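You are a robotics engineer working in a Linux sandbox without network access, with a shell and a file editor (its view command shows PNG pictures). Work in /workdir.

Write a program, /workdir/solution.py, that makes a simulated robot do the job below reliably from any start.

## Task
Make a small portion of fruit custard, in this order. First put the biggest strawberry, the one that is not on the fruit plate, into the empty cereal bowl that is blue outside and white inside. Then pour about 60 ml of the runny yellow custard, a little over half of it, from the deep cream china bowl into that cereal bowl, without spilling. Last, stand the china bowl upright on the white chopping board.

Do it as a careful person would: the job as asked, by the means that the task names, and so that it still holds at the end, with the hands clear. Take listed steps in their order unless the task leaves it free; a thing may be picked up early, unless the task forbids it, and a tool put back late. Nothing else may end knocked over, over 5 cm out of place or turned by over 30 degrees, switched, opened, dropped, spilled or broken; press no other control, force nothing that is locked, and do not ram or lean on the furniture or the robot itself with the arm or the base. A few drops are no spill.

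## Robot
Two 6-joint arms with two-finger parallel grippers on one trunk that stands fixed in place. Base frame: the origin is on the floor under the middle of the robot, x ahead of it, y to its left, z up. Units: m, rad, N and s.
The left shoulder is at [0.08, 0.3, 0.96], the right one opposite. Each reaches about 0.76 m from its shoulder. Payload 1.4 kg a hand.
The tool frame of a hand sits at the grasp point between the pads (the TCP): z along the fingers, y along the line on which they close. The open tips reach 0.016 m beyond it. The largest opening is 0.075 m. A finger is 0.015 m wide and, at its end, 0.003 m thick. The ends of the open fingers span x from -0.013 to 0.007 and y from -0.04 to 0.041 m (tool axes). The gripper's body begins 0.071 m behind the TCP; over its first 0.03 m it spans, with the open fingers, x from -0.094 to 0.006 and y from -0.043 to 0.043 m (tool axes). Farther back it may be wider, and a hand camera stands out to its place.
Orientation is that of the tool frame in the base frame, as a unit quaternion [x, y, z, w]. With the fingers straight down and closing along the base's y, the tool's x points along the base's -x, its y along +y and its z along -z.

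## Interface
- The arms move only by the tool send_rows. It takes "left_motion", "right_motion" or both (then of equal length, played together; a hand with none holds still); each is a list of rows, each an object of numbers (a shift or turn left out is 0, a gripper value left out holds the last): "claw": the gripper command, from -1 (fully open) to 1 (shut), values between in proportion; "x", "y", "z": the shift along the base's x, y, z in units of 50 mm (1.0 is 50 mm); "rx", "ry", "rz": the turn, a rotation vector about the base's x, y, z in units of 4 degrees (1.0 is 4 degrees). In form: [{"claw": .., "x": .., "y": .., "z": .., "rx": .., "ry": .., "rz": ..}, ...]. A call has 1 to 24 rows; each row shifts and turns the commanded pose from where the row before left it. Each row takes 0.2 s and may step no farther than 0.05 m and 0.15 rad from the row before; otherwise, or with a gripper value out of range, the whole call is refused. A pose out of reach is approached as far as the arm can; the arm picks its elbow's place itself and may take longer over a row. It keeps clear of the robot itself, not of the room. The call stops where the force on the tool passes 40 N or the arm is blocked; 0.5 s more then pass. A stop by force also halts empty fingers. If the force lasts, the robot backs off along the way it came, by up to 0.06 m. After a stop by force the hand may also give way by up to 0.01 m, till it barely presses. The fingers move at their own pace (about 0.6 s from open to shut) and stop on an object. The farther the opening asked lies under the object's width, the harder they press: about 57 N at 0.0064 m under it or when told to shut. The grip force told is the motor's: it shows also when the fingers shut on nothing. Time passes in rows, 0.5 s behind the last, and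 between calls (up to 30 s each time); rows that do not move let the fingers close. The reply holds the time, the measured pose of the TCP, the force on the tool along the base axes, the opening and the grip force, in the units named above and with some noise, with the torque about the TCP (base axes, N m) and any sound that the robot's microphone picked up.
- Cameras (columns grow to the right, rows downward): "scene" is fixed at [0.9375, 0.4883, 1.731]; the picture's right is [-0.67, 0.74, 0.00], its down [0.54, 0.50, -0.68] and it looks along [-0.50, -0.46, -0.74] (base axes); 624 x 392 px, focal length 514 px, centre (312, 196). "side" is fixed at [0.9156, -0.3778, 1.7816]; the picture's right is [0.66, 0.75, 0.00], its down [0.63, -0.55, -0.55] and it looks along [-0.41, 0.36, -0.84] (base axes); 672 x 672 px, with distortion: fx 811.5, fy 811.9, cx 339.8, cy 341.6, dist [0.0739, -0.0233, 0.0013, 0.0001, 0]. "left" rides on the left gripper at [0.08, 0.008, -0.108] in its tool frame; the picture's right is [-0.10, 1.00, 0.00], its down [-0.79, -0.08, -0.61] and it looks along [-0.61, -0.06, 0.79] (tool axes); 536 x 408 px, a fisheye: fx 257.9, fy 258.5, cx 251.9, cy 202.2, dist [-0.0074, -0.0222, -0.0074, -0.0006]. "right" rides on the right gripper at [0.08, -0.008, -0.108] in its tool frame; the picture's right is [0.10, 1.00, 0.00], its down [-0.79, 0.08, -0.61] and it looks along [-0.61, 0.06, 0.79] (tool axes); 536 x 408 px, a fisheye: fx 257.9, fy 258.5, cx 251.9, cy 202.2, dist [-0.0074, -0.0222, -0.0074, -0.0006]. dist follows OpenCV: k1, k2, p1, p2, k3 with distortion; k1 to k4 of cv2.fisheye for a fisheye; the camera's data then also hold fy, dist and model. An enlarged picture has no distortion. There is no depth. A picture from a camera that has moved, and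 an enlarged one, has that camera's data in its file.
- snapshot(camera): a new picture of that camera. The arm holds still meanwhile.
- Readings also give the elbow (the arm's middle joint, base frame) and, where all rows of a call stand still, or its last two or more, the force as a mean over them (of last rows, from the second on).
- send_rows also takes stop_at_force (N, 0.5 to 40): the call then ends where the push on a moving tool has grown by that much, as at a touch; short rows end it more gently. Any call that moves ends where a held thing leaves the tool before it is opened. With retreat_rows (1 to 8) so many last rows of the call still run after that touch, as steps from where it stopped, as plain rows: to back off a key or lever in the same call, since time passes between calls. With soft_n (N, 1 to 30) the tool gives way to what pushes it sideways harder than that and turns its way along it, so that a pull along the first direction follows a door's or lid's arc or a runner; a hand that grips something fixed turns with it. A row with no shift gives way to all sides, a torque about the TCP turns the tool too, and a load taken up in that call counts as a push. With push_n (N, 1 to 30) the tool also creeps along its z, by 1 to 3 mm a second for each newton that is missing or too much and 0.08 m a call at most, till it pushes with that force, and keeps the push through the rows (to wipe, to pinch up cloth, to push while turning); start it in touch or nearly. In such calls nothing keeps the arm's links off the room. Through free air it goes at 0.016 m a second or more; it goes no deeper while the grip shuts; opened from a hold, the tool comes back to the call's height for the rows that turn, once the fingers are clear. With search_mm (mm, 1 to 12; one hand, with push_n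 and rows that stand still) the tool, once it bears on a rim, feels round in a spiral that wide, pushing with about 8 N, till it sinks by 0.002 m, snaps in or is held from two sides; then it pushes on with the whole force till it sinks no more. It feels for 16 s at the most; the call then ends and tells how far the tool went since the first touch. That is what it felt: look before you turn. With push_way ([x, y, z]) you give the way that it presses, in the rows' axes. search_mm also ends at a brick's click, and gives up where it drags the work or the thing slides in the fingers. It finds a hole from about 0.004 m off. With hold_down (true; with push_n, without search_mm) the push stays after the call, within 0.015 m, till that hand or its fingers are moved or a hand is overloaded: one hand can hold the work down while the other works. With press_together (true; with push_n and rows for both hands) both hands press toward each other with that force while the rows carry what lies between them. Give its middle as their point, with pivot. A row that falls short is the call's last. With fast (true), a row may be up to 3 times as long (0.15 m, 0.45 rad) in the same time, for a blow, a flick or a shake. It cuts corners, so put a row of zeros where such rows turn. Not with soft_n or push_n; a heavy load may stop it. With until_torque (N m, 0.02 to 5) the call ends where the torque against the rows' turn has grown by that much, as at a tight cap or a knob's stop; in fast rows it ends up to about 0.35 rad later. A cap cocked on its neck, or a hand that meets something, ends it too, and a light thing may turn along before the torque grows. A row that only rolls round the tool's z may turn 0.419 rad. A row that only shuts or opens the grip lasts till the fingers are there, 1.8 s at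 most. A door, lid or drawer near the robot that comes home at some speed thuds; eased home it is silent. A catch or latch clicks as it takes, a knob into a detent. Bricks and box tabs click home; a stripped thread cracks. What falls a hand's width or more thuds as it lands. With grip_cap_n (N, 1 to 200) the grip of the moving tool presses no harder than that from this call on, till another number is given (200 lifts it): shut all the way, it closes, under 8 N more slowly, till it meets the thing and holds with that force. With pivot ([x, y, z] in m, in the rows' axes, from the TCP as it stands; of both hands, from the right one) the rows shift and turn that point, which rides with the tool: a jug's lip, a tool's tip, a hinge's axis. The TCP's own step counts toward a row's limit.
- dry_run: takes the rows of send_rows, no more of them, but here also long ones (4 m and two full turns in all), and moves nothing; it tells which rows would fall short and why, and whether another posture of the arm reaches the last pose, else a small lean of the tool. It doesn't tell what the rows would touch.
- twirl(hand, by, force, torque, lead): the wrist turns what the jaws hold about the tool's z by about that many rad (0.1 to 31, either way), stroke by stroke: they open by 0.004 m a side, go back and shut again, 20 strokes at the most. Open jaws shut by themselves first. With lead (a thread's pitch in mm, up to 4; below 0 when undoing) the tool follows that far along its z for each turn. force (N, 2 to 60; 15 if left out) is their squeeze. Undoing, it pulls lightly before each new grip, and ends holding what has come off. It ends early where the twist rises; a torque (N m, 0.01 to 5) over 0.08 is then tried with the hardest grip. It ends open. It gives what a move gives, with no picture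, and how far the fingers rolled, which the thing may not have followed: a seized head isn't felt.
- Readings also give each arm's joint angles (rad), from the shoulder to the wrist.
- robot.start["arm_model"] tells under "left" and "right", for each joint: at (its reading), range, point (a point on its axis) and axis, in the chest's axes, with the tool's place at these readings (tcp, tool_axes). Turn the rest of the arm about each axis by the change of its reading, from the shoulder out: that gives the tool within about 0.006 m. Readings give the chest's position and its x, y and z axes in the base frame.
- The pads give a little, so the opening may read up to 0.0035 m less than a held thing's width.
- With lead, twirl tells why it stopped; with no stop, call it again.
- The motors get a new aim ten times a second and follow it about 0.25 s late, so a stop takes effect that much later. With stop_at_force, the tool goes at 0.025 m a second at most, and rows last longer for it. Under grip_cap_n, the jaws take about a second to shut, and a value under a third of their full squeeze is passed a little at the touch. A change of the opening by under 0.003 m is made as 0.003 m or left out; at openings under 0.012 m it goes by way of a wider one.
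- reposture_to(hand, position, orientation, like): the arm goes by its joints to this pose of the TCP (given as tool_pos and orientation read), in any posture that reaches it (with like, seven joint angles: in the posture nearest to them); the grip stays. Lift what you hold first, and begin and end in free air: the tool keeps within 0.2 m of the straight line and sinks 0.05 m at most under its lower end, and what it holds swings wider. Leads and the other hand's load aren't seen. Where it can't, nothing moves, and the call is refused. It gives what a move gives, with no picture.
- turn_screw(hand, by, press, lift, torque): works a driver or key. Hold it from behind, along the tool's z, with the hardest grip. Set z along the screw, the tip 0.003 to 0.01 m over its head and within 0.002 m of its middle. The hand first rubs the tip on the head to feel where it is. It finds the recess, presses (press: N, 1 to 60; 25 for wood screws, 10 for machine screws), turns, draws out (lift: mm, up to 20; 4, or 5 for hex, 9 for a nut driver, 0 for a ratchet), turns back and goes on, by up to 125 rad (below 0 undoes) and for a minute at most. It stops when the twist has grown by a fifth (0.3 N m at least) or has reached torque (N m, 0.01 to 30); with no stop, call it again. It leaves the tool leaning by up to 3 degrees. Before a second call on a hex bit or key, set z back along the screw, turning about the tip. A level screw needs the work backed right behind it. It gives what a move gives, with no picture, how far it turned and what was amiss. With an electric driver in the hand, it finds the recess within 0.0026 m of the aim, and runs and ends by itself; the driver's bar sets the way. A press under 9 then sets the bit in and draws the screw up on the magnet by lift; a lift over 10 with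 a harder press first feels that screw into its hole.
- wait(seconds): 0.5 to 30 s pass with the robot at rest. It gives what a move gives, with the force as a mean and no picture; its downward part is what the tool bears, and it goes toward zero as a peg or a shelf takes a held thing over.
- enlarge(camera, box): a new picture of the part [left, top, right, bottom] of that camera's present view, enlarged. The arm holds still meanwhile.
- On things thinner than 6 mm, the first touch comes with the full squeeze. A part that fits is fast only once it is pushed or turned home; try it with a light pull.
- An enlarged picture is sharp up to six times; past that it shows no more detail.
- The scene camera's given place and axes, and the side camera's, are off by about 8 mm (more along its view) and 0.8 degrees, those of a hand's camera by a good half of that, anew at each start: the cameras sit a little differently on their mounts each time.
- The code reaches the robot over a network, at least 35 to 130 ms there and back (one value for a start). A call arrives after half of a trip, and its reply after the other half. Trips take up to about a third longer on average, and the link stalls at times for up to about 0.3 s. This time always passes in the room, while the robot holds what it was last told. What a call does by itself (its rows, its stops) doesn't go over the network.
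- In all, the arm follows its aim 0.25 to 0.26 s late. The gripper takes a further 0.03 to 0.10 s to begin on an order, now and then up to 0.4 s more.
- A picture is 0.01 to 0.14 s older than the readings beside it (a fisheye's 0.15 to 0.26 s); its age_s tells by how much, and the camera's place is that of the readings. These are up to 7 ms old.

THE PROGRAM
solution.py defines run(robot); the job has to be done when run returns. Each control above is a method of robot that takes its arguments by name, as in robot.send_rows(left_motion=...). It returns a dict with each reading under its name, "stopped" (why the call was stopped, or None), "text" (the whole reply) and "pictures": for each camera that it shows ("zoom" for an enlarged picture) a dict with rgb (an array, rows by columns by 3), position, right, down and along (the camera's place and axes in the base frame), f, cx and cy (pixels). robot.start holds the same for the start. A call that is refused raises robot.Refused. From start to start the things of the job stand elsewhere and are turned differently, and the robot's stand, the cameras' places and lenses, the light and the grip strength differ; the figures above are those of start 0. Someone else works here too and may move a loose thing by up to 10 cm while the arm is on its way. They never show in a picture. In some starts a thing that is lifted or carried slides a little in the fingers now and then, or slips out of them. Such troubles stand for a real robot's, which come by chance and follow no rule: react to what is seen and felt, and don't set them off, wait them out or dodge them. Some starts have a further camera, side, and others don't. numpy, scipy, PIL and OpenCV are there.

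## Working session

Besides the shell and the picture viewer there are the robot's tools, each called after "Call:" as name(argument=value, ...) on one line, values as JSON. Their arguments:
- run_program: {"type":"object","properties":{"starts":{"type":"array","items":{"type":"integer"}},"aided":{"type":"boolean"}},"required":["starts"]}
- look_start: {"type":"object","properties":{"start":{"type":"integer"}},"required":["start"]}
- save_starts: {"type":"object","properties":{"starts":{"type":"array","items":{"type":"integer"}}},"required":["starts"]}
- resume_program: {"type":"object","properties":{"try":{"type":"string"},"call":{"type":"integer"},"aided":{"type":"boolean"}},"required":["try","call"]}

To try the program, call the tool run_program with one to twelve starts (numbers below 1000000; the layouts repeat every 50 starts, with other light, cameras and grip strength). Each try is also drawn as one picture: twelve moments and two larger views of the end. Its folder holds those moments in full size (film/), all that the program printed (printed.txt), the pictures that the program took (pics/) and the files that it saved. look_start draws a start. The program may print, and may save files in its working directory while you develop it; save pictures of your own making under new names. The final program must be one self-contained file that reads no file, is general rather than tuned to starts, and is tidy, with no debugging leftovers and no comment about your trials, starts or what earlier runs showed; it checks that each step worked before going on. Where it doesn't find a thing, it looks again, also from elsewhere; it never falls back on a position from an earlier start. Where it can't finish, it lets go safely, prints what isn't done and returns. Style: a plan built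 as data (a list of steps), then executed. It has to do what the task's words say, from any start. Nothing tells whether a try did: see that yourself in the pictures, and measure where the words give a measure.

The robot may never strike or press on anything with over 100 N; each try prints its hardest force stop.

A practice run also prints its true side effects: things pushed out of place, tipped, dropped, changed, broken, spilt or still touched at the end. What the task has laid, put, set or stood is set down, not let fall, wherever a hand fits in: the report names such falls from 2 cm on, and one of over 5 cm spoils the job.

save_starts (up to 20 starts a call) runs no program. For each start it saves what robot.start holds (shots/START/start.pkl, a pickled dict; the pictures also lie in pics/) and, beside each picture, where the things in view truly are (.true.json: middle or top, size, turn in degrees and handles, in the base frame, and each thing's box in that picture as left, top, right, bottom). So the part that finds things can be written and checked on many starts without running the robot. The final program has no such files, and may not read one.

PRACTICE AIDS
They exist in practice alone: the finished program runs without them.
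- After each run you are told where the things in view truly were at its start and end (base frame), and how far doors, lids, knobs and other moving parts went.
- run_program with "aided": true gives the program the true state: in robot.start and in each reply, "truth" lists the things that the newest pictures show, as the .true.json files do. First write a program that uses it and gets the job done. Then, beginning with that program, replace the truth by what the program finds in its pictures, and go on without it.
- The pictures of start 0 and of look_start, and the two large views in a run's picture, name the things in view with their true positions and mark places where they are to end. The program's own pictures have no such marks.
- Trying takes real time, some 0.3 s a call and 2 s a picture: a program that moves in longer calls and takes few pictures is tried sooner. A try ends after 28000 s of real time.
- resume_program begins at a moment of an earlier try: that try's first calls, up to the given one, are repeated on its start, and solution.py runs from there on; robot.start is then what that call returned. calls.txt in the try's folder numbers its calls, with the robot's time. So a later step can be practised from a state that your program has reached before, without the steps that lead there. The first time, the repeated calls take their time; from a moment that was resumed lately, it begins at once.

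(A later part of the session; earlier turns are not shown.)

Call:
resume_program(try="043_start17454", call=18)

```text
start 17454: the program ran to its end; ended at 392 s after 201 calls; force stops 0; side effects: none; picture: runs/048_start17454/film.png
truly, at the start (base frame, m): big strawberry middle [0.422, -0.009, 0.918], turned -34.0 degrees; cereal bowl middle [0.592, -0.145, 0.934], turned -90.0 degrees; deep china bowl middle [0.495, -0.332, 0.926], turned 149.0 degrees; chopping board top [0.492, 0.227, 0.912], turned 69.0 degrees; chopping board middle [0.492, 0.227, 0.906], turned 69.0 degrees; top counter drawer middle [0.632, -0.3, 0.771], slid to 0.0 (shut 0.0, open 0.475); spoon middle [0.682, -0.365, 0.909], turned 85.0 degrees; baking cupboard door middle [0.434, 0.313, 0.506], turned to 0.0 degrees (shut 0.0, open 108.0); kitchen scale tare button middle [0.708, 0.239, 0.919], slid to -0.0 (shut 0.0, open 0.002); second counter drawer middle [0.632, -0.3, 0.629], slid to 0.0 (shut 0.0, open 0.475)
truly, at the end (base frame, m): big strawberry middle [0.42, -0.007, 0.918], turned -28.0 degrees; cereal bowl middle [0.592, -0.145, 0.934], turned -90.0 degrees; deep china bowl middle [0.495, -0.332, 0.926], turned 149.0 degrees; chopping board top [0.492, 0.227, 0.912], turned 69.0 degrees; chopping board middle [0.492, 0.227, 0.906], turned 69.0 degrees; kitchen scale tare button middle [0.708, 0.239, 0.919], slid to -0.0 (shut 0.0, open 0.002); top counter drawer middle [0.632, -0.3, 0.771], slid to 0.0 (shut 0.0, open 0.475); baking cupboard door middle [0.434, 0.313, 0.506], turned to 0.0 degrees (shut 0.0, open 108.0); glass sugar bowl middle [0.77, -0.238, 0.926], turned -90.0 degrees; spoon middle [0.682, -0.365, 0.909], turned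 85.0 degrees; smoked glass bowl middle [0.839, -0.108, 0.926], turned -90.0 degrees; milk bottle middle [0.838, 0.118, 1.021], turned -24.0 degrees
truly, parts that move: top counter drawer slides from 0 (shut) to 475 (open) mm: 0 at the start, 0 to 0 on the way, 0 at the end; baking cupboard door turns from 0 (shut) to 108 (open) degrees: 0 at the start, 0 to 0 on the way, 0 at the end; kitchen scale tare button slides from 0 (shut) to 2 (open) mm: -0 at the start, -0 to -0 on the way, -0 at the end; second counter drawer slides from 0 (shut) to 475 (open) mm: 0 at the start, 0 to 0 on the way, 0 at the end
0.045 1.6s 33.8 18.5N | 2.1s 33.8 5.7N | 2.5s 33.4 5.5N | 2.0s 33.4 4.7N | 2.0s 33.4 4.9N | 2.0s 33.4 5.1N | 1.9s 33.1 6.9N | 1.9s 33.4 5.1N | 1.9s 34.2 3.3N | 1.9s 33.8 3.8N | 1.9s 33.4 4.0N | 1.7s 33.1 6.6N | 2.0s 33.8 3.7N | 2.0s 33.4 5.1N | 2.0s 33.4 4.5N | 1.8s 34.2 3.1N | 2.0s 33.4 5.1N | 2.0s 33.4 5.1N | 1.9s 34.2 3.0N | 1.9s 33.8 4.1N | 1.9s 33.4 5.6N | 2.0s 33.4 4.6N | 2.0s 33.4 5.3N | 2.0s 33.4 4.9N | 1.8s 33.4 4.7N | 2.0s 34.2 3.6N | 2.0s 33.4 5.7N | 1.9s 33.8 3.4N | 1.9s 33.4 5.0N | 1.9s 33.4 4.9N | 2.0s 33.4 5.1N | 1.8s 33.4 5.0N | 1.8s 33.1 6.7N | 2.0s 33.4 5.3N | 2.0s 33.4 5.1N | 1.8s 33.4 4.7N | 2.1s 33.4 5.1N | 1.7s 33.4 4.9N | 1.9s 33.4 4.7N | 1.8s 33.1 6.4N | 2.0s 33.4 5.1N | 1.8s 34.2 3.1N | 2.0s 33.4 4.7N | 2.0s 33.4 4.7N | 2.0s 33.4 5.6N | 1.9s 33.4 5.2N | 1.7s 33.4 4.9N | 1.8s 33.1 6.6N | 2.0s 33.4 5.3N | 1.9s 33.4 5.4N | 1.7s 33.1 6.2N | 1.9s 33.4 5.4N | 1.9s 33.8 3.2N | 1.9s 33.8 4.0N | 2.0s 33.4 5.0N | 2.0s 33.4 5.1N | 2.0s 33.4 5.0N | 1.8s 33.1 6.3N | 1.8s 33.8 3.5N | 2.0s 33.4 5.4N
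0.075 3.9s 33.8 4.1N | 3.9s 33.8 4.1N | 3.9s 33.8 4.6N | 3.7s 33.8 4.1N | 4.0s 33.8 4.1N | 4.2s 33.4 5.2N | 4.0s 33.4 4.6N | 3.8s 33.8 4.1N | 3.9s 33.8 3.8N | 3.9s 33.4 4.5N | 3.9s 33.8 3.7N | 3.9s 33.1 5.2N | 3.9s 33.8 3.8N | 3.8s 33.4 4.0N | 3.8s 33.8 3.7N | 4.0s 33.8 3.7N | 3.8s 33.8 3.8N | 3.8s 33.4 4.6N | 4.0s 33.1 5.7N | 3.8s 33.8 3.8N | 3.9s 33.8 3.6N | 3.9s 33.1 5.2N | 3.9s 33.1 5.6N | 4.0s 33.1 5.6N | 4.0s 33.1 5.8N | 3.8s 33.8 3.8N | 3.8s 33.8 3.5N | 3.9s 33.8 3.3N | 3.9s 33.8 4.1N | 3.7s 33.8 4.1N | 3.9s 33.8 3.3N | 3.9s 33.1 5.6N | 3.9s 33.8 3.7N | 3.9s 33.8 3.5N | 3.8s 33.1 6.2N | 3.8s 33.8 4.2N | 3.8s 33.8 3.8N | 4.0s 33.8 3.7N | 3.9s 33.8 3.7N | 3.9s 33.8 4.2N
```

```bash
cd /workdir; cat > solution.py <<'E'
import numpy as np
from scipy.spatial.transform import Rotation
def run(robot):
    t=robot.start['time_s']
    y=Rotation.from_quat(robot.start['right_orientation']).as_matrix()[:,1]
    def go(rows, **k):
        nonlocal t
        r=robot.send_rows(right_motion=rows, **k); dt=r['time_s']-t; t=r['time_s']
        return '%.1fs %.1f %.1fN'%(dt, 1000*r['right_width'], r['right_gripper_force'])
    c=lambda w:[{'claw':1-2*w/0.075}]
    go(c(0.044)); print(go([{'claw':1.0}], grip_cap_n=4))
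    for name,off,cap in(('cap',0,200),('off',0.006,4)):
        out=[]
        for i in range(30):
            go(c(0.056),grip_cap_n=cap)
            if off:
                s=off*(1 if i%2 else -1)/0.05
                go([{'x':s*y[0],'y':s*y[1]},{}])
            a=go([{'claw':1.0},{},{}], grip_cap_n=4)
            if float(a.split()[2][:-1])>8: a+=' THEN '+go([{},{},{}])+' '+go([{'claw':1.0}],grip_cap_n=4)
            out.append(a)
        print(name,' | '.join(out))
    go(c(0.06))
E
```

```text
(no output)
```

Call:
resume_program(try="043_start17454", call=18)

```text
start 17454: the program ran to its end; ended at 275 s after 155 calls; force stops 0; side effects: strawberry broken; picture: runs/049_start17454/film.png
truly, at the start (base frame, m): big strawberry middle [0.422, -0.009, 0.918], turned -34.0 degrees; cereal bowl middle [0.592, -0.145, 0.934], turned -90.0 degrees; deep china bowl middle [0.495, -0.332, 0.926], turned 149.0 degrees; chopping board top [0.492, 0.227, 0.912], turned 69.0 degrees; chopping board middle [0.492, 0.227, 0.906], turned 69.0 degrees; top counter drawer middle [0.632, -0.3, 0.771], slid to 0.0 (shut 0.0, open 0.475); spoon middle [0.682, -0.365, 0.909], turned 85.0 degrees; baking cupboard door middle [0.434, 0.313, 0.506], turned to 0.0 degrees (shut 0.0, open 108.0); kitchen scale tare button middle [0.708, 0.239, 0.919], slid to -0.0 (shut 0.0, open 0.002); second counter drawer middle [0.632, -0.3, 0.629], slid to 0.0 (shut 0.0, open 0.475)
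truly, at the end (base frame, m): big strawberry middle [0.424, -0.007, 0.918], turned -29.0 degrees; cereal bowl middle [0.592, -0.145, 0.934], turned -90.0 degrees; deep china bowl middle [0.495, -0.332, 0.926], turned 149.0 degrees; chopping board top [0.492, 0.227, 0.912], turned 69.0 degrees; chopping board middle [0.492, 0.227, 0.906], turned 69.0 degrees; kitchen scale tare button middle [0.708, 0.239, 0.919], slid to -0.0 (shut 0.0, open 0.002); top counter drawer middle [0.632, -0.3, 0.771], slid to 0.0 (shut 0.0, open 0.475); baking cupboard door middle [0.434, 0.313, 0.506], turned to 0.0 degrees (shut 0.0, open 108.0); glass sugar bowl middle [0.77, -0.238, 0.926], turned -90.0 degrees; spoon middle [0.682, -0.365, 0.909], turned 85.0 degrees; smoked glass bowl middle [0.839, -0.108, 0.926], turned -90.0 degrees; milk bottle middle [0.838, 0.118, 1.021], turned -24.0 degrees
truly, parts that move: top counter drawer slides from 0 (shut) to 475 (open) mm: 0 at the start, 0 to 0 on the way, 0 at the end; baking cupboard door turns from 0 (shut) to 108 (open) degrees: 0 at the start, 0 to 0 on the way, 0 at the end; kitchen scale tare button slides from 0 (shut) to 2 (open) mm: -0 at the start, -0 to -0 on the way, -0 at the end; second counter drawer slides from 0 (shut) to 475 (open) mm: 0 at the start, 0 to 0 on the way, 0 at the end
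1.2s 35.7 3.3N
cap 2.6s 35.0 5.2N | 2.8s 35.3 4.8N | 2.5s 35.3 5.0N | 2.5s 35.7 3.3N | 2.5s 35.7 4.1N | 2.6s 35.0 6.1N | 2.4s 35.7 3.2N | 2.6s 35.0 5.5N | 2.8s 35.3 4.6N | 2.6s 35.3 4.5N | 2.5s 35.7 3.5N | 2.5s 35.0 5.5N | 2.5s 35.7 3.7N | 2.5s 35.0 5.6N | 2.5s 35.3 4.4N | 2.6s 35.3 4.8N | 2.4s 35.7 3.0N | 2.5s 35.0 5.4N | 2.5s 35.3 4.6N | 2.5s 35.3 4.7N | 2.5s 35.3 4.0N | 2.5s 35.3 4.9N | 2.5s 35.3 4.6N | 2.5s 35.3 4.9N | 2.6s 35.3 3.9N | 2.6s 35.3 5.1N | 2.6s 35.3 4.4N | 2.4s 35.7 2.3N | 2.6s 35.0 4.5N | 2.6s 35.3 5.1N
off 2.6s 35.0 4.5N | 2.5s 35.7 2.5N | 2.6s 35.3 4.0N | 3.1s 33.8 4.8N | 3.0s 31.2 17.3N THEN 1.2s 31.5 7.2N 0.8s 31.5 7.0N | 2.7s 32.3 3.7N | 2.8s 32.3 3.9N | 2.8s 32.7 2.4N | 2.7s 31.9 5.7N | 2.6s 32.7 3.1N | 2.7s 32.3 4.3N | 3.1s 30.8 3.9N | 3.2s 31.2 6.1N | 3.5s 31.2 6.9N | 3.3s 30.8 7.9N | 2.8s 31.5 4.7N | 2.6s 31.9 2.7N | 3.3s 30.8 7.3N | 3.3s 30.8 6.4N | 3.2s 30.0 8.0N | 3.3s 30.4 6.9N | 3.0s 30.8 5.7N | 3.2s 30.0 7.6N | 2.8s 30.4 5.9N | 2.8s 30.4 5.8N | 2.8s 31.2 3.0N | 2.7s 30.4 5.7N | 3.8s 30.4 6.1N | 3.0s 30.4 5.3N | 2.8s 30.8 5.4N
```

```bash
cd /workdir; cat > solution.py <<'E'
import numpy as np
from scipy.spatial.transform import Rotation
def run(robot):
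    t=robot.start['time_s']
    y=Rotation.from_quat(robot.start['right_orientation']).as_matrix()[:,1]
    def go(rows, **k):
        nonlocal t
        r=robot.send_rows(right_motion=rows, **k); dt=r['time_s']-t; t=r['time_s']
        return '%.1fs %.1f %.1fN'%(dt, 1000*r['right_width'], r['right_gripper_force'])
    c=lambda w:[{'claw':1-2*w/0.075}]
    for name,off,pre in(('39',0.006,0.039),):
        out=[]
        for i in range(40):
            b=go(c(pre)+[{}],grip_cap_n=4)
            a=go([{'claw':1.0},{},{}], grip_cap_n=4)
            out.append(b+' > '+a)
            go(c(0.058))
            s=off*(1 if i%2 else -1)/0.05
            go([{'x':s*y[0],'y':s*y[1]},{}])
        print(name,' | '.join(out))
E
```

```text
(no output)
```

Call:
resume_program(try="043_start17454", call=18)

```text
start 17454: the program ran to its end; ended at 245 s after 160 calls; force stops 0; side effects: strawberry broken; picture: runs/050_start17454/film.png
truly, at the start (base frame, m): big strawberry middle [0.422, -0.009, 0.918], turned -34.0 degrees; cereal bowl middle [0.592, -0.145, 0.934], turned -90.0 degrees; deep china bowl middle [0.495, -0.332, 0.926], turned 149.0 degrees; chopping board top [0.492, 0.227, 0.912], turned 69.0 degrees; chopping board middle [0.492, 0.227, 0.906], turned 69.0 degrees; top counter drawer middle [0.632, -0.3, 0.771], slid to 0.0 (shut 0.0, open 0.475); spoon middle [0.682, -0.365, 0.909], turned 85.0 degrees; baking cupboard door middle [0.434, 0.313, 0.506], turned to 0.0 degrees (shut 0.0, open 108.0); kitchen scale tare button middle [0.708, 0.239, 0.919], slid to -0.0 (shut 0.0, open 0.002); second counter drawer middle [0.632, -0.3, 0.629], slid to 0.0 (shut 0.0, open 0.475)
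truly, at the end (base frame, m): big strawberry middle [0.424, -0.007, 0.918], turned -29.0 degrees; cereal bowl middle [0.592, -0.145, 0.934], turned -90.0 degrees; deep china bowl middle [0.495, -0.332, 0.926], turned 149.0 degrees; chopping board top [0.492, 0.227, 0.912], turned 69.0 degrees; chopping board middle [0.492, 0.227, 0.906], turned 69.0 degrees; kitchen scale tare button middle [0.708, 0.239, 0.919], slid to -0.0 (shut 0.0, open 0.002); top counter drawer middle [0.632, -0.3, 0.771], slid to 0.0 (shut 0.0, open 0.475); baking cupboard door middle [0.434, 0.313, 0.506], turned to 0.0 degrees (shut 0.0, open 108.0); glass sugar bowl middle [0.77, -0.238, 0.926], turned -90.0 degrees; spoon middle [0.682, -0.365, 0.909], turned 85.0 degrees; smoked glass bowl middle [0.839, -0.108, 0.926], turned -90.0 degrees; milk bottle middle [0.838, 0.118, 1.021], turned -24.0 degrees
truly, parts that move: top counter drawer slides from 0 (shut) to 475 (open) mm: 0 at the start, 0 to 0 on the way, 0 at the end; baking cupboard door turns from 0 (shut) to 108 (open) degrees: 0 at the start, 0 to 0 on the way, 0 at the end; kitchen scale tare button slides from 0 (shut) to 2 (open) mm: -0 at the start, -0 to -0 on the way, -0 at the end; second counter drawer slides from 0 (shut) to 475 (open) mm: 0 at the start, 0 to 0 on the way, 0 at the end
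39 2.9s 39.1 0.0N > 2.2s 32.3 18.0N | 2.0s 39.1 0.1N > 1.6s 33.1 3.9N | 1.9s 39.1 0.1N > 1.6s 32.7 3.8N | 2.0s 39.9 0.1N > 1.5s 33.4 3.0N | 2.0s 39.5 0.0N > 1.5s 33.1 4.0N | 2.0s 39.9 0.0N > 1.6s 33.4 1.9N | 1.9s 39.5 0.0N > 1.6s 33.1 3.3N | 1.9s 40.3 0.1N > 2.1s 31.9 5.9N | 1.8s 39.9 0.1N > 2.0s 31.9 6.6N | 1.8s 39.9 0.2N > 2.0s 31.5 7.1N | 2.0s 38.8 0.0N > 1.6s 32.7 4.0N | 1.9s 37.2 0.1N > 1.4s 32.3 3.9N | 1.9s 37.2 0.1N > 2.1s 31.2 7.5N | 2.1s 40.3 0.0N > 1.8s 31.5 5.8N | 2.0s 38.4 0.1N > 1.5s 31.9 3.4N | 1.9s 40.3 0.1N > 1.8s 31.5 5.9N | 1.7s 39.5 0.1N > 1.8s 31.2 6.3N | 2.1s 37.2 0.0N > 1.6s 31.5 4.9N | 1.9s 39.5 0.1N > 2.1s 30.8 6.9N | 1.8s 39.9 0.0N > 1.7s 31.2 5.2N | 2.2s 40.3 0.0N > 1.8s 31.2 5.4N | 1.9s 37.2 0.0N > 1.6s 31.5 5.1N | 2.2s 37.2 0.0N > 1.5s 31.5 4.1N | 1.9s 37.2 0.0N > 1.6s 31.5 4.7N | 1.9s 37.2 0.0N > 1.6s 31.5 5.3N | 2.0s 39.5 0.0N > 2.1s 30.4 7.4N | 1.8s 39.5 0.1N > 1.7s 30.8 5.2N | 2.0s 38.8 0.1N > 2.1s 30.0 8.2N | 2.1s 40.3 0.1N > 1.8s 30.8 3.9N | 1.7s 39.9 0.1N > 1.8s 30.8 5.0N | 1.8s 39.9 0.0N > 1.7s 30.8 5.2N | 2.0s 38.8 0.1N > 2.1s 30.0 6.4N | 1.9s 40.3 0.1N > 1.8s 30.8 3.8N | 1.7s 39.9 0.0N > 1.8s 30.8 4.5N | 2.0s 38.8 0.0N > 1.5s 30.0 6.6N | 2.0s 39.1 0.1N > 1.7s 30.4 5.3N | 1.9s 37.2 0.0N > 1.9s 29.6 6.5N | 1.9s 39.1 0.2N > 1.8s 30.4 6.0N | 2.0s 37.2 0.0N > 1.7s 30.8 2.8N | 2.0s 38.8 0.0N > 1.7s 30.4 6.0N
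```

```bash
cd /workdir; cat > solution.py <<'E'
import numpy as np
from scipy.spatial.transform import Rotation
def run(robot):
    t=robot.start['time_s']
    y=Rotation.from_quat(robot.start['right_orientation']).as_matrix()[:,1]
    def go(rows, **k):
        nonlocal t
        r=robot.send_rows(right_motion=rows, **k); dt=r['time_s']-t; t=r['time_s']
        return r['right_width']*1000, r['right_gripper_force'], dt
    c=lambda w:[{'claw':1-2*w/0.075}]
    for i in range(16):
        out=[]
        for w in np.arange(0.039,0.026,-0.001):
            a=go(c(w+0.005)+c(w))
            out.append('%.0f:%.1f/%.1f'%(w*1000,a[0],a[1]))
            if a[1]>3: break
        b=go([{},{},{}])
        print(' '.join(out),'(%.1fs) then %.1f/%.1f'%(a[2],b[0],b[1]))
        go(c(0.058))
        s=0.006*(1 if i%2 else -1)/0.05
        go([{'x':s*y[0],'y':s*y[1]},{}])
E
```

```text
(no output)
```

Call:
resume_program(try="043_start17454", call=18)

```text
start 17454: the program ran to its end; ended at 309 s after 248 calls; force stops 0; side effects: strawberry broken; picture: runs/051_start17454/film.png
truly, at the start (base frame, m): big strawberry middle [0.422, -0.009, 0.918], turned -34.0 degrees; cereal bowl middle [0.592, -0.145, 0.934], turned -90.0 degrees; deep china bowl middle [0.495, -0.332, 0.926], turned 149.0 degrees; chopping board top [0.492, 0.227, 0.912], turned 69.0 degrees; chopping board middle [0.492, 0.227, 0.906], turned 69.0 degrees; top counter drawer middle [0.632, -0.3, 0.771], slid to 0.0 (shut 0.0, open 0.475); spoon middle [0.682, -0.365, 0.909], turned 85.0 degrees; baking cupboard door middle [0.434, 0.313, 0.506], turned to 0.0 degrees (shut 0.0, open 108.0); kitchen scale tare button middle [0.708, 0.239, 0.919], slid to -0.0 (shut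 0.0, open 0.002); second counter drawer middle [0.632, -0.3, 0.629], slid to 0.0 (shut 0.0, open 0.475)
truly, at the end (base frame, m): big strawberry middle [0.421, -0.007, 0.918], turned -28.0 degrees; cereal bowl middle [0.592, -0.145, 0.934], turned -90.0 degrees; deep china bowl middle [0.495, -0.332, 0.926], turned 149.0 degrees; chopping board top [0.492, 0.227, 0.912], turned 69.0 degrees; chopping board middle [0.492, 0.227, 0.906], turned 69.0 degrees; kitchen scale tare button middle [0.708, 0.239, 0.919], slid to -0.0 (shut 0.0, open 0.002); top counter drawer middle [0.632, -0.3, 0.771], slid to 0.0 (shut 0.0, open 0.475); baking cupboard door middle [0.434, 0.313, 0.506], turned to 0.0 degrees (shut 0.0, open 108.0); spoon middle [0.682, -0.365, 0.909], turned 85.0 degrees; glass sugar bowl middle [0.77, -0.238, 0.926], turned -90.0 degrees; smoked glass bowl middle [0.839, -0.108, 0.926], turned -90.0 degrees; milk bottle middle [0.838, 0.118, 1.021], turned -24.0 degrees
truly, parts that move: top counter drawer slides from 0 (shut) to 475 (open) mm: 0 at the start, 0 to 0 on the way, 0 at the end; baking cupboard door turns from 0 (shut) to 108 (open) degrees: 0 at the start, 0 to 0 on the way, 0 at the end; kitchen scale tare button slides from 0 (shut) to 2 (open) mm: -0 at the start, -0 to -0 on the way, -0 at the end; second counter drawer slides from 0 (shut) to 475 (open) mm: 0 at the start, 0 to 0 on the way, 0 at the end
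 (1.4s) then 27.4/1.9
39:39.5/0.0 38:38.4/0.0 37:37.2/0.0 36:35.7/0.1 35:35.0/0.0 34:33.8/0.0 33:33.1/0.0 32:31.9/0.1 31:30.8/0.0 30:30.0/0.1 29:28.9/0.1 28:28.1/1.1 27:27.4/1.7 (1.3s) then 27.4/2.4
39:39.5/0.0 38:37.6/0.0 37:36.9/0.1 36:35.7/0.0 35:35.0/0.0 34:33.8/0.1 33:32.7/0.1 32:31.9/0.1 31:30.8/0.1 30:29.6/0.0 29:28.9/0.0 28:27.7/0.4 27:27.4/1.9 (1.2s) then 27.4/2.0
39:39.1/0.2 38:38.4/0.0 37:37.2/0.0 36:36.5/0.0 35:35.3/0.1 34:34.2/0.0 33:33.1/0.0 32:31.9/0.0 31:30.8/0.1 30:30.0/0.1 29:28.9/0.0 28:28.1/0.6 27:27.4/1.5 (1.1s) then 27.4/2.0
39:39.5/0.0 38:38.4/0.1 37:37.2/0.0 36:36.5/0.1 35:35.0/0.0 34:33.8/0.0 33:32.7/0.1 32:31.9/0.0 31:30.8/0.1 30:30.0/0.1 29:29.3/0.1 28:27.7/1.0 27:27.4/2.5 (1.0s) then 27.4/2.4
39:39.1/0.0 38:38.0/0.2 37:37.2/0.2 36:36.1/0.0 35:35.0/0.2 34:34.2/0.0 33:32.7/0.1 32:32.7/0.0 31:31.2/0.1 30:30.0/0.1 29:28.9/0.0 28:28.1/1.0 27:27.4/0.1 (1.7s) then 27.4/0.1
39:39.5/0.0 38:38.4/0.1 37:37.2/0.1 36:35.7/0.1 35:35.0/0.0 34:33.8/0.1 33:32.7/0.1 32:31.9/0.1 31:30.8/0.1 30:29.6/0.1 29:28.9/0.0 28:27.7/0.0 27:27.0/0.1 (1.5s) then 27.0/0.1
39:38.8/0.0 38:37.6/0.0 37:36.9/0.1 36:35.7/0.0 35:35.0/0.1 34:33.8/0.1 33:33.1/0.0 32:31.9/0.0 31:30.8/0.1 30:30.0/0.1 29:28.9/0.0 28:27.7/0.1 27:27.0/0.1 (1.0s) then 27.0/0.0
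39:38.8/0.1 38:38.0/0.0 37:36.9/0.0 36:35.7/0.1 35:35.0/0.1 34:33.8/0.1 33:33.1/0.0 32:31.9/0.0 31:30.8/0.0 30:30.0/0.1 29:28.9/0.0 28:27.7/0.0 27:27.0/0.0 (1.4s) then 27.0/0.4
39:38.8/0.1 38:38.0/0.0 37:36.9/0.1 36:35.7/0.0 35:35.3/0.1 34:34.6/0.0 33:33.4/0.1 32:31.9/0.1 31:30.8/0.0 30:29.6/0.1 29:28.9/0.1 28:28.1/0.0 27:27.4/0.1 (1.2s) then 27.4/0.3
39:39.1/0.1 38:38.4/0.1 37:36.9/0.1 36:36.1/0.0 35:35.0/0.1 34:33.8/0.1 33:33.1/0.0 32:31.9/0.1 31:31.2/0.0 30:30.0/0.1 29:29.3/0.1 28:27.7/0.1 27:27.0/0.0 (1.2s) then 27.0/0.7
39:38.8/0.0 38:37.6/0.1 37:36.9/0.1 36:35.7/0.1 35:35.0/0.2 34:33.8/0.1 33:32.7/0.1 32:31.9/0.0 31:30.8/0.0 30:29.6/0.1 29:28.9/0.1 28:27.7/0.1 27:27.0/0.1 (1.3s) then 27.0/0.0
39:38.8/0.0 38:38.0/0.0 37:36.9/0.0 36:35.7/0.0 35:35.0/0.0 34:33.8/0.1 33:33.1/0.0 32:31.9/0.1 31:30.8/0.1 30:30.0/0.1 29:28.9/0.0 28:27.7/0.0 27:27.0/0.2 (1.3s) then 27.0/0.1
39:38.8/0.1 38:37.6/0.1 37:37.2/0.0 36:36.5/0.0 35:35.3/0.0 34:33.8/0.0 33:33.1/0.1 32:32.3/0.0 31:31.5/0.1 30:29.6/0.0 29:28.9/0.0 28:27.7/0.2 27:27.0/0.0 (1.2s) then 27.0/0.0
39:38.8/0.0 38:38.0/0.1 37:36.9/0.0 36:35.7/0.1 35:35.0/0.1 34:33.8/0.0 33:33.1/0.1 32:31.9/0.0 31:30.8/0.1 30:30.0/0.2 29:28.9/0.1 28:27.7/0.1 27:27.0/0.1 (1.2s) then 27.0/0.0
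```

```bash
cd /workdir; head -3 runs/051_start17454/printed.txt; wc -l runs/051_start17454/printed.txt
```

```text
39:39.1/0.0 38:38.0/0.0 37:36.9/1.1 36:36.1/2.1 35:33.8/10.7 (1.3s) then 33.8/11.3
39:38.8/0.1 38:37.6/0.1 37:36.9/0.7 36:36.1/1.8 35:35.3/0.0 34:33.8/0.1 33:33.1/0.1 32:31.9/0.6 31:31.5/1.7 30:29.6/2.3 29:28.9/0.0 28:28.1/1.2 27:27.4/1.8 (1.4s) then 27.4/1.9
39:39.5/0.0 38:38.4/0.0 37:37.2/0.0 36:35.7/0.1 35:35.0/0.0 34:33.8/0.0 33:33.1/0.0 32:31.9/0.1 31:30.8/0.0 30:30.0/0.1 29:28.9/0.1 28:28.1/1.1 27:27.4/1.7 (1.3s) then 27.4/2.4
16 runs/051_start17454/printed.txt
```

View /workdir/runs/051_start17454/film.png

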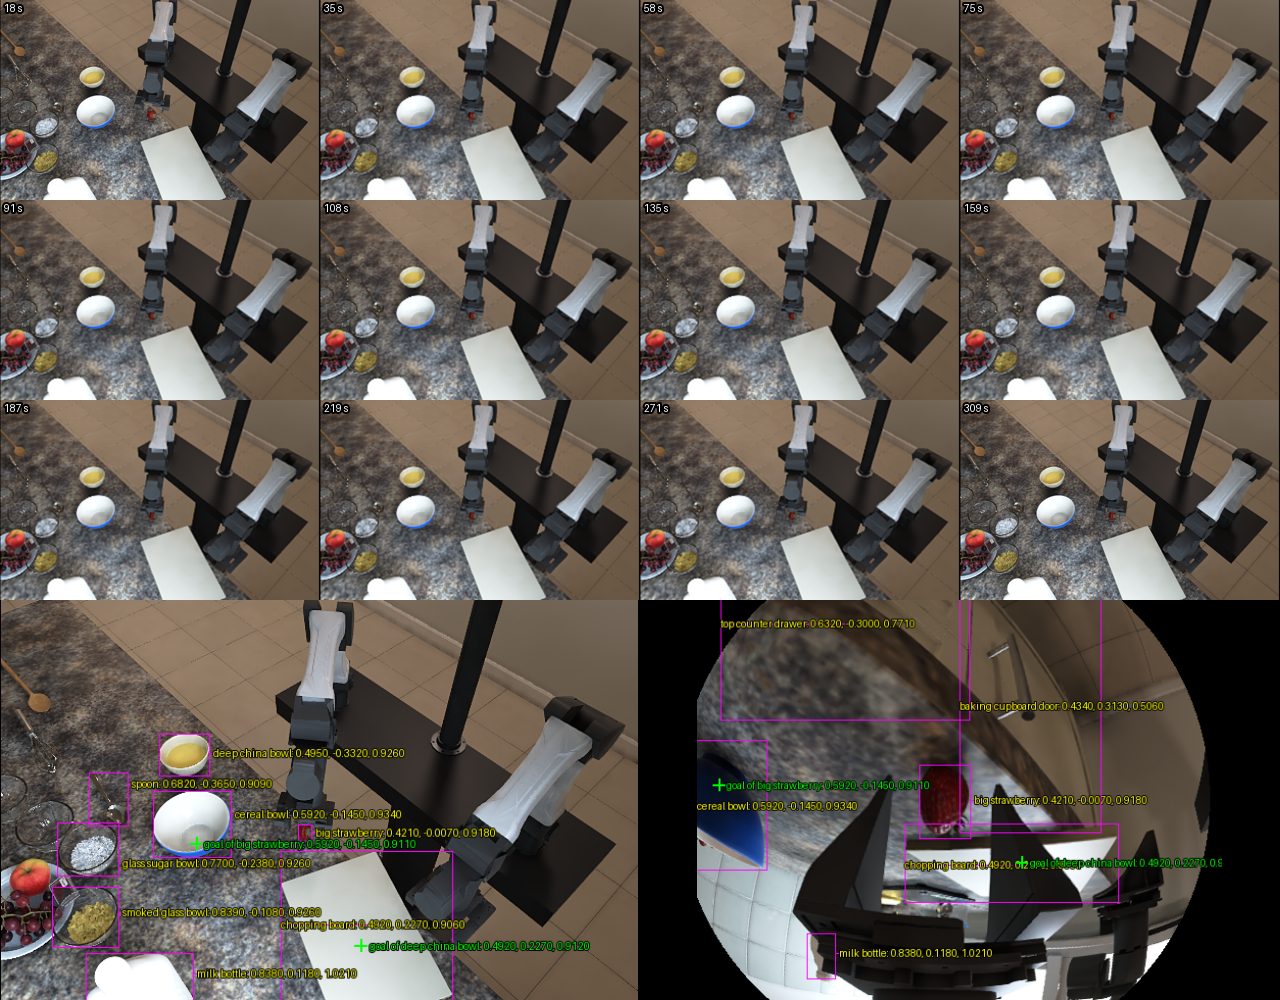

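```bash
cd /workdir
cat > solution.py <<'E'
import numpy as np
from scipy.spatial.transform import Rotation
def run(robot):
    y=Rotation.from_quat(robot.start['right_orientation']).as_matrix()[:,1]
    def go(rows, **k): return robot.send_rows(right_motion=rows, **k)
    c=lambda w:[{'claw':1-2*w/0.075}]
    r=robot.dry_run(right_motion=[{}]); print(list(r), r.get('text'))
    for i in range(12):
        r=go(c(0.052)); t0=r['time_s']
        r=go([{'claw':1.0,'z':0.001*(-1)**i}], grip_cap_n=4); out=[]
        for _ in range(40):
            if 'right_width' not in r: break
            s='%.1f/%.1f'%(1000*r['right_width'],r['right_gripper_force'])
            out.append('%.2f:%s'%(r['time_s']-t0,s))
            if r['time_s']-t0>3.2: break
            r=robot.dry_run(right_motion=[{}])
        print(' '.join(out))
        if len(out)<3: break
        go(c(0.058))
        s=0.005*(1 if i%2 else -1)/0.05
        go([{'x':s*y[0],'y':s*y[1]},{}])
E
```

```text
(no output)
```

Call:
resume_program(try="043_start17454", call=18)

```text
start 17454: the program ran to its end; ended at 22 s after 4 calls; force stops 0; side effects: strawberry is still touched; picture: runs/052_start17454/film.png
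truly, at the start (base frame, m): big strawberry middle [0.422, -0.009, 0.918], turned -34.0 degrees; cereal bowl middle [0.592, -0.145, 0.934], turned -90.0 degrees; deep china bowl middle [0.495, -0.332, 0.926], turned 149.0 degrees; chopping board top [0.492, 0.227, 0.912], turned 69.0 degrees; chopping board middle [0.492, 0.227, 0.906], turned 69.0 degrees; top counter drawer middle [0.632, -0.3, 0.771], slid to 0.0 (shut 0.0, open 0.475); spoon middle [0.682, -0.365, 0.909], turned 85.0 degrees; baking cupboard door middle [0.434, 0.313, 0.506], turned to 0.0 degrees (shut 0.0, open 108.0); kitchen scale tare button middle [0.708, 0.239, 0.919], slid to -0.0 (shut 0.0, open 0.002); second counter drawer middle [0.632, -0.3, 0.629], slid to 0.0 (shut 0.0, open 0.475)
truly, at the end (base frame, m): big strawberry middle [0.418, -0.007, 0.918], turned -33.0 degrees; cereal bowl middle [0.592, -0.145, 0.934], turned -90.0 degrees; deep china bowl middle [0.495, -0.332, 0.926], turned 149.0 degrees; chopping board top [0.492, 0.227, 0.912], turned 69.0 degrees; chopping board middle [0.492, 0.227, 0.906], turned 69.0 degrees; kitchen scale tare button middle [0.708, 0.239, 0.919], slid to -0.0 (shut 0.0, open 0.002); top counter drawer middle [0.632, -0.3, 0.771], slid to 0.0 (shut 0.0, open 0.475); baking cupboard door middle [0.434, 0.313, 0.506], turned to 0.0 degrees (shut 0.0, open 108.0); glass sugar bowl middle [0.77, -0.238, 0.926], turned -90.0 degrees; spoon middle [0.682, -0.365, 0.909], turned 85.0 degrees; smoked glass bowl middle [0.839, -0.108, 0.926], turned -90.0 degrees; milk bottle middle [0.838, 0.118, 1.021], turned -24.0 degrees
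truly, parts that move: top counter drawer slides from 0 (shut) to 475 (open) mm: 0 at the start, 0 to 0 on the way, 0 at the end; baking cupboard door turns from 0 (shut) to 108 (open) degrees: 0 at the start, 0 to 0 on the way, 0 at the end; kitchen scale tare button slides from 0 (shut) to 2 (open) mm: -0 at the start, -0 to -0 on the way, -0 at the end; second counter drawer slides from 0 (shut) to 475 (open) mm: 0 at the start, 0 to 0 on the way, 0 at the end
['stopped', 'text', 'every row is in reach', 'pictures'] every row is in reach
1.70:34.6/10.5
```

```bash
cd /workdir; cat > dev/exp_cap.py <<'E'
import numpy as np
from scipy.spatial.transform import Rotation
CAP=2
def run(robot):
    t=robot.start['time_s']
    y=Rotation.from_quat(robot.start['right_orientation']).as_matrix()[:,1]
    def go(rows, **k):
        nonlocal t
        r=robot.send_rows(right_motion=rows, **k); dt=r['time_s']-t; t=r['time_s']
        return '%.1fs %.1f %.1fN'%(dt, 1000*r['right_width'], r['right_gripper_force'])
    c=lambda w:[{'claw':1-2*w/0.075}]
    out=[]
    for i in range(40):
        out.append(go([{'claw':1.0},{},{}], grip_cap_n=CAP))
        go(c(0.060))
        s=0.006*(1 if i%2 else -1)/0.05
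        go([{'x':s*y[0],'y':s*y[1]},{}])
    print(' | '.join(out))
E
cp dev/exp_cap.py solution.py
```

```text
(no output)
```

Call:
resume_program(try="043_start17454", call=18)

```text
start 17454: the program ran to its end; ended at 214 s after 120 calls; force stops 0; side effects: strawberry broken; picture: runs/053_start17454/film.png
truly, at the start (base frame, m): big strawberry middle [0.422, -0.009, 0.918], turned -34.0 degrees; cereal bowl middle [0.592, -0.145, 0.934], turned -90.0 degrees; deep china bowl middle [0.495, -0.332, 0.926], turned 149.0 degrees; chopping board top [0.492, 0.227, 0.912], turned 69.0 degrees; chopping board middle [0.492, 0.227, 0.906], turned 69.0 degrees; top counter drawer middle [0.632, -0.3, 0.771], slid to 0.0 (shut 0.0, open 0.475); spoon middle [0.682, -0.365, 0.909], turned 85.0 degrees; baking cupboard door middle [0.434, 0.313, 0.506], turned to 0.0 degrees (shut 0.0, open 108.0); kitchen scale tare button middle [0.708, 0.239, 0.919], slid to -0.0 (shut 0.0, open 0.002); second counter drawer middle [0.632, -0.3, 0.629], slid to 0.0 (shut 0.0, open 0.475)
truly, at the end (base frame, m): big strawberry middle [0.423, -0.008, 0.918], turned -29.0 degrees; cereal bowl middle [0.592, -0.145, 0.934], turned -90.0 degrees; deep china bowl middle [0.495, -0.332, 0.926], turned 149.0 degrees; chopping board top [0.492, 0.227, 0.912], turned 69.0 degrees; chopping board middle [0.492, 0.227, 0.906], turned 69.0 degrees; kitchen scale tare button middle [0.708, 0.239, 0.919], slid to -0.0 (shut 0.0, open 0.002); top counter drawer middle [0.632, -0.3, 0.771], slid to 0.0 (shut 0.0, open 0.475); baking cupboard door middle [0.434, 0.313, 0.506], turned to 0.0 degrees (shut 0.0, open 108.0); glass sugar bowl middle [0.77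, -0.238, 0.926], turned -90.0 degrees; spoon middle [0.682, -0.365, 0.909], turned 85.0 degrees; smoked glass bowl middle [0.839, -0.108, 0.926], turned -90.0 degrees; milk bottle middle [0.838, 0.118, 1.021], turned -24.0 degrees
truly, parts that move: top counter drawer slides from 0 (shut) to 475 (open) mm: 0 at the start, 0 to 0 on the way, 0 at the end; baking cupboard door turns from 0 (shut) to 108 (open) degrees: 0 at the start, 0 to 0 on the way, 0 at the end; kitchen scale tare button slides from 0 (shut) to 2 (open) mm: -0 at the start, -0 to -0 on the way, -0 at the end; second counter drawer slides from 0 (shut) to 475 (open) mm: 0 at the start, 0 to 0 on the way, 0 at the end
3.7s 36.5 1.8N | 3.0s 35.7 2.2N | 2.8s 35.3 3.6N | 3.4s 32.3 4.4N | 3.0s 33.4 2.9N | 3.0s 33.4 3.2N | 2.9s 33.8 2.2N | 3.0s 32.7 5.4N | 3.0s 32.7 5.1N | 2.9s 33.4 3.4N | 3.0s 33.1 3.8N | 3.0s 33.4 2.6N | 3.0s 32.7 4.8N | 2.7s 33.4 3.1N | 2.9s 33.8 2.4N | 3.0s 32.7 5.1N | 2.8s 33.4 2.9N | 3.0s 33.8 2.7N | 3.0s 32.7 4.8N | 2.9s 33.4 3.0N | 2.9s 33.8 1.4N | 3.0s 32.7 5.4N | 3.0s 32.7 4.2N | 2.8s 33.4 2.9N | 2.9s 33.8 1.6N | 3.0s 32.7 5.0N | 3.0s 32.7 4.5N | 2.9s 33.4 3.5N | 3.0s 33.1 3.7N | 3.0s 33.1 4.6N | 2.9s 33.4 2.8N | 3.0s 33.8 2.5N | 3.0s 33.4 3.3N | 2.9s 33.8 1.7N | 2.9s 33.4 3.5N | 2.8s 33.8 2.1N | 2.7s 33.4 3.4N | 2.9s 33.8 1.9N | 3.0s 33.1 5.1N | 2.7s 33.4 3.1N
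```

```bash
cd /workdir; sed 's/^CAP=2/CAP=1/' dev/exp_cap.py > solution.py
```

```text
(no output)
```

Call:
resume_program(try="043_start17454", call=18)

```text
start 17454: the program ran to its end; ended at 206 s after 120 calls; force stops 0; side effects: none; picture: runs/054_start17454/film.png
truly, at the start (base frame, m): big strawberry middle [0.422, -0.009, 0.918], turned -34.0 degrees; cereal bowl middle [0.592, -0.145, 0.934], turned -90.0 degrees; deep china bowl middle [0.495, -0.332, 0.926], turned 149.0 degrees; chopping board top [0.492, 0.227, 0.912], turned 69.0 degrees; chopping board middle [0.492, 0.227, 0.906], turned 69.0 degrees; top counter drawer middle [0.632, -0.3, 0.771], slid to 0.0 (shut 0.0, open 0.475); spoon middle [0.682, -0.365, 0.909], turned 85.0 degrees; baking cupboard door middle [0.434, 0.313, 0.506], turned to 0.0 degrees (shut 0.0, open 108.0); kitchen scale tare button middle [0.708, 0.239, 0.919], slid to -0.0 (shut 0.0, open 0.002); second counter drawer middle [0.632, -0.3, 0.629], slid to 0.0 (shut 0.0, open 0.475)
truly, at the end (base frame, m): big strawberry middle [0.422, -0.009, 0.918], turned -29.0 degrees; cereal bowl middle [0.592, -0.145, 0.934], turned -90.0 degrees; deep china bowl middle [0.495, -0.332, 0.926], turned 149.0 degrees; chopping board top [0.492, 0.227, 0.912], turned 69.0 degrees; chopping board middle [0.492, 0.227, 0.906], turned 69.0 degrees; kitchen scale tare button middle [0.708, 0.239, 0.919], slid to -0.0 (shut 0.0, open 0.002); top counter drawer middle [0.632, -0.3, 0.771], slid to 0.0 (shut 0.0, open 0.475); baking cupboard door middle [0.434, 0.313, 0.506], turned to 0.0 degrees (shut 0.0, open 108.0); spoon middle [0.682, -0.365, 0.909], turned 85.0 degrees; glass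 sugar bowl middle [0.77, -0.238, 0.926], turned -90.0 degrees; smoked glass bowl middle [0.839, -0.108, 0.926], turned -90.0 degrees; milk bottle middle [0.838, 0.118, 1.021], turned -24.0 degrees
truly, parts that move: top counter drawer slides from 0 (shut) to 475 (open) mm: 0 at the start, 0 to 0 on the way, 0 at the end; baking cupboard door turns from 0 (shut) to 108 (open) degrees: 0 at the start, 0 to 0 on the way, 0 at the end; kitchen scale tare button slides from 0 (shut) to 2 (open) mm: -0 at the start, -0 to -0 on the way, -0 at the end; second counter drawer slides from 0 (shut) to 475 (open) mm: 0 at the start, 0 to 0 on the way, 0 at the end
3.7s 36.5 1.8N | 3.0s 35.7 2.2N | 2.8s 35.3 3.6N | 2.7s 36.5 1.1N | 2.8s 35.3 4.2N | 2.8s 36.5 1.3N | 2.7s 36.5 0.9N | 2.8s 36.1 1.8N | 2.7s 36.5 1.3N | 2.8s 35.7 2.3N | 2.8s 35.3 3.2N | 2.7s 36.5 0.7N | 2.8s 35.7 2.5N | 2.6s 36.1 0.9N | 2.7s 35.7 2.7N | 2.8s 36.1 1.7N | 2.6s 36.5 1.4N | 2.7s 36.5 0.8N | 2.6s 36.5 0.9N | 2.6s 36.1 1.7N | 2.7s 36.1 0.9N | 2.9s 35.7 2.3N | 3.0s 36.1 1.5N | 2.8s 35.7 3.2N | 2.7s 36.1 1.7N | 2.8s 35.7 2.9N | 2.6s 35.7 2.1N | 2.7s 36.1 1.9N | 2.6s 36.5 1.3N | 2.8s 36.5 1.5N | 2.7s 35.7 3.0N | 2.9s 36.1 2.1N | 2.6s 36.5 1.4N | 2.8s 35.7 2.5N | 2.7s 36.1 1.1N | 2.8s 35.7 2.7N | 2.6s 36.1 2.2N | 2.7s 36.5 1.8N | 2.7s 35.7 2.5N | 2.9s 36.1 1.9N
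```

```bash
cd /workdir; cat > solution.py <<'E'
import numpy as np
from scipy.spatial.transform import Rotation
def run(robot):
    R=dict(robot.start)
    home=np.array(R['right_tool_pos'])
    def go(rows, **k):
        r=robot.send_rows(right_motion=rows, **k); R.update(r)
        return '%.1f/%.1f%s'%(1000*r['right_width'], r['right_gripper_force'],'!' if r['stopped'] else '')
    def to(p,step):
        d=p-R['right_tool_pos']; n=int(np.linalg.norm(d)/step)+1
        return go([dict(zip('xyz',(d/n/0.05).tolist()))]*n)
    c=lambda w:[{'claw':1-2*w/0.075}]
    for i in range(22):
        o=[go([{'claw':1.0},{},{}], grip_cap_n=1)]
        o.append(to(home+[0,0,0.085],0.012))
        o.append(go([{'y':-0.7,'ry':-1.5}]*5))
        o.append(go([{'y':0.7,'ry':1.5}]*5))
        to(home+[0,0,0.03],0.012); to(home,0.008); o.append(to(home,0.008))
        go(c(0.06))
        print(' '.join(o))
E
```

```text
(no output)
```

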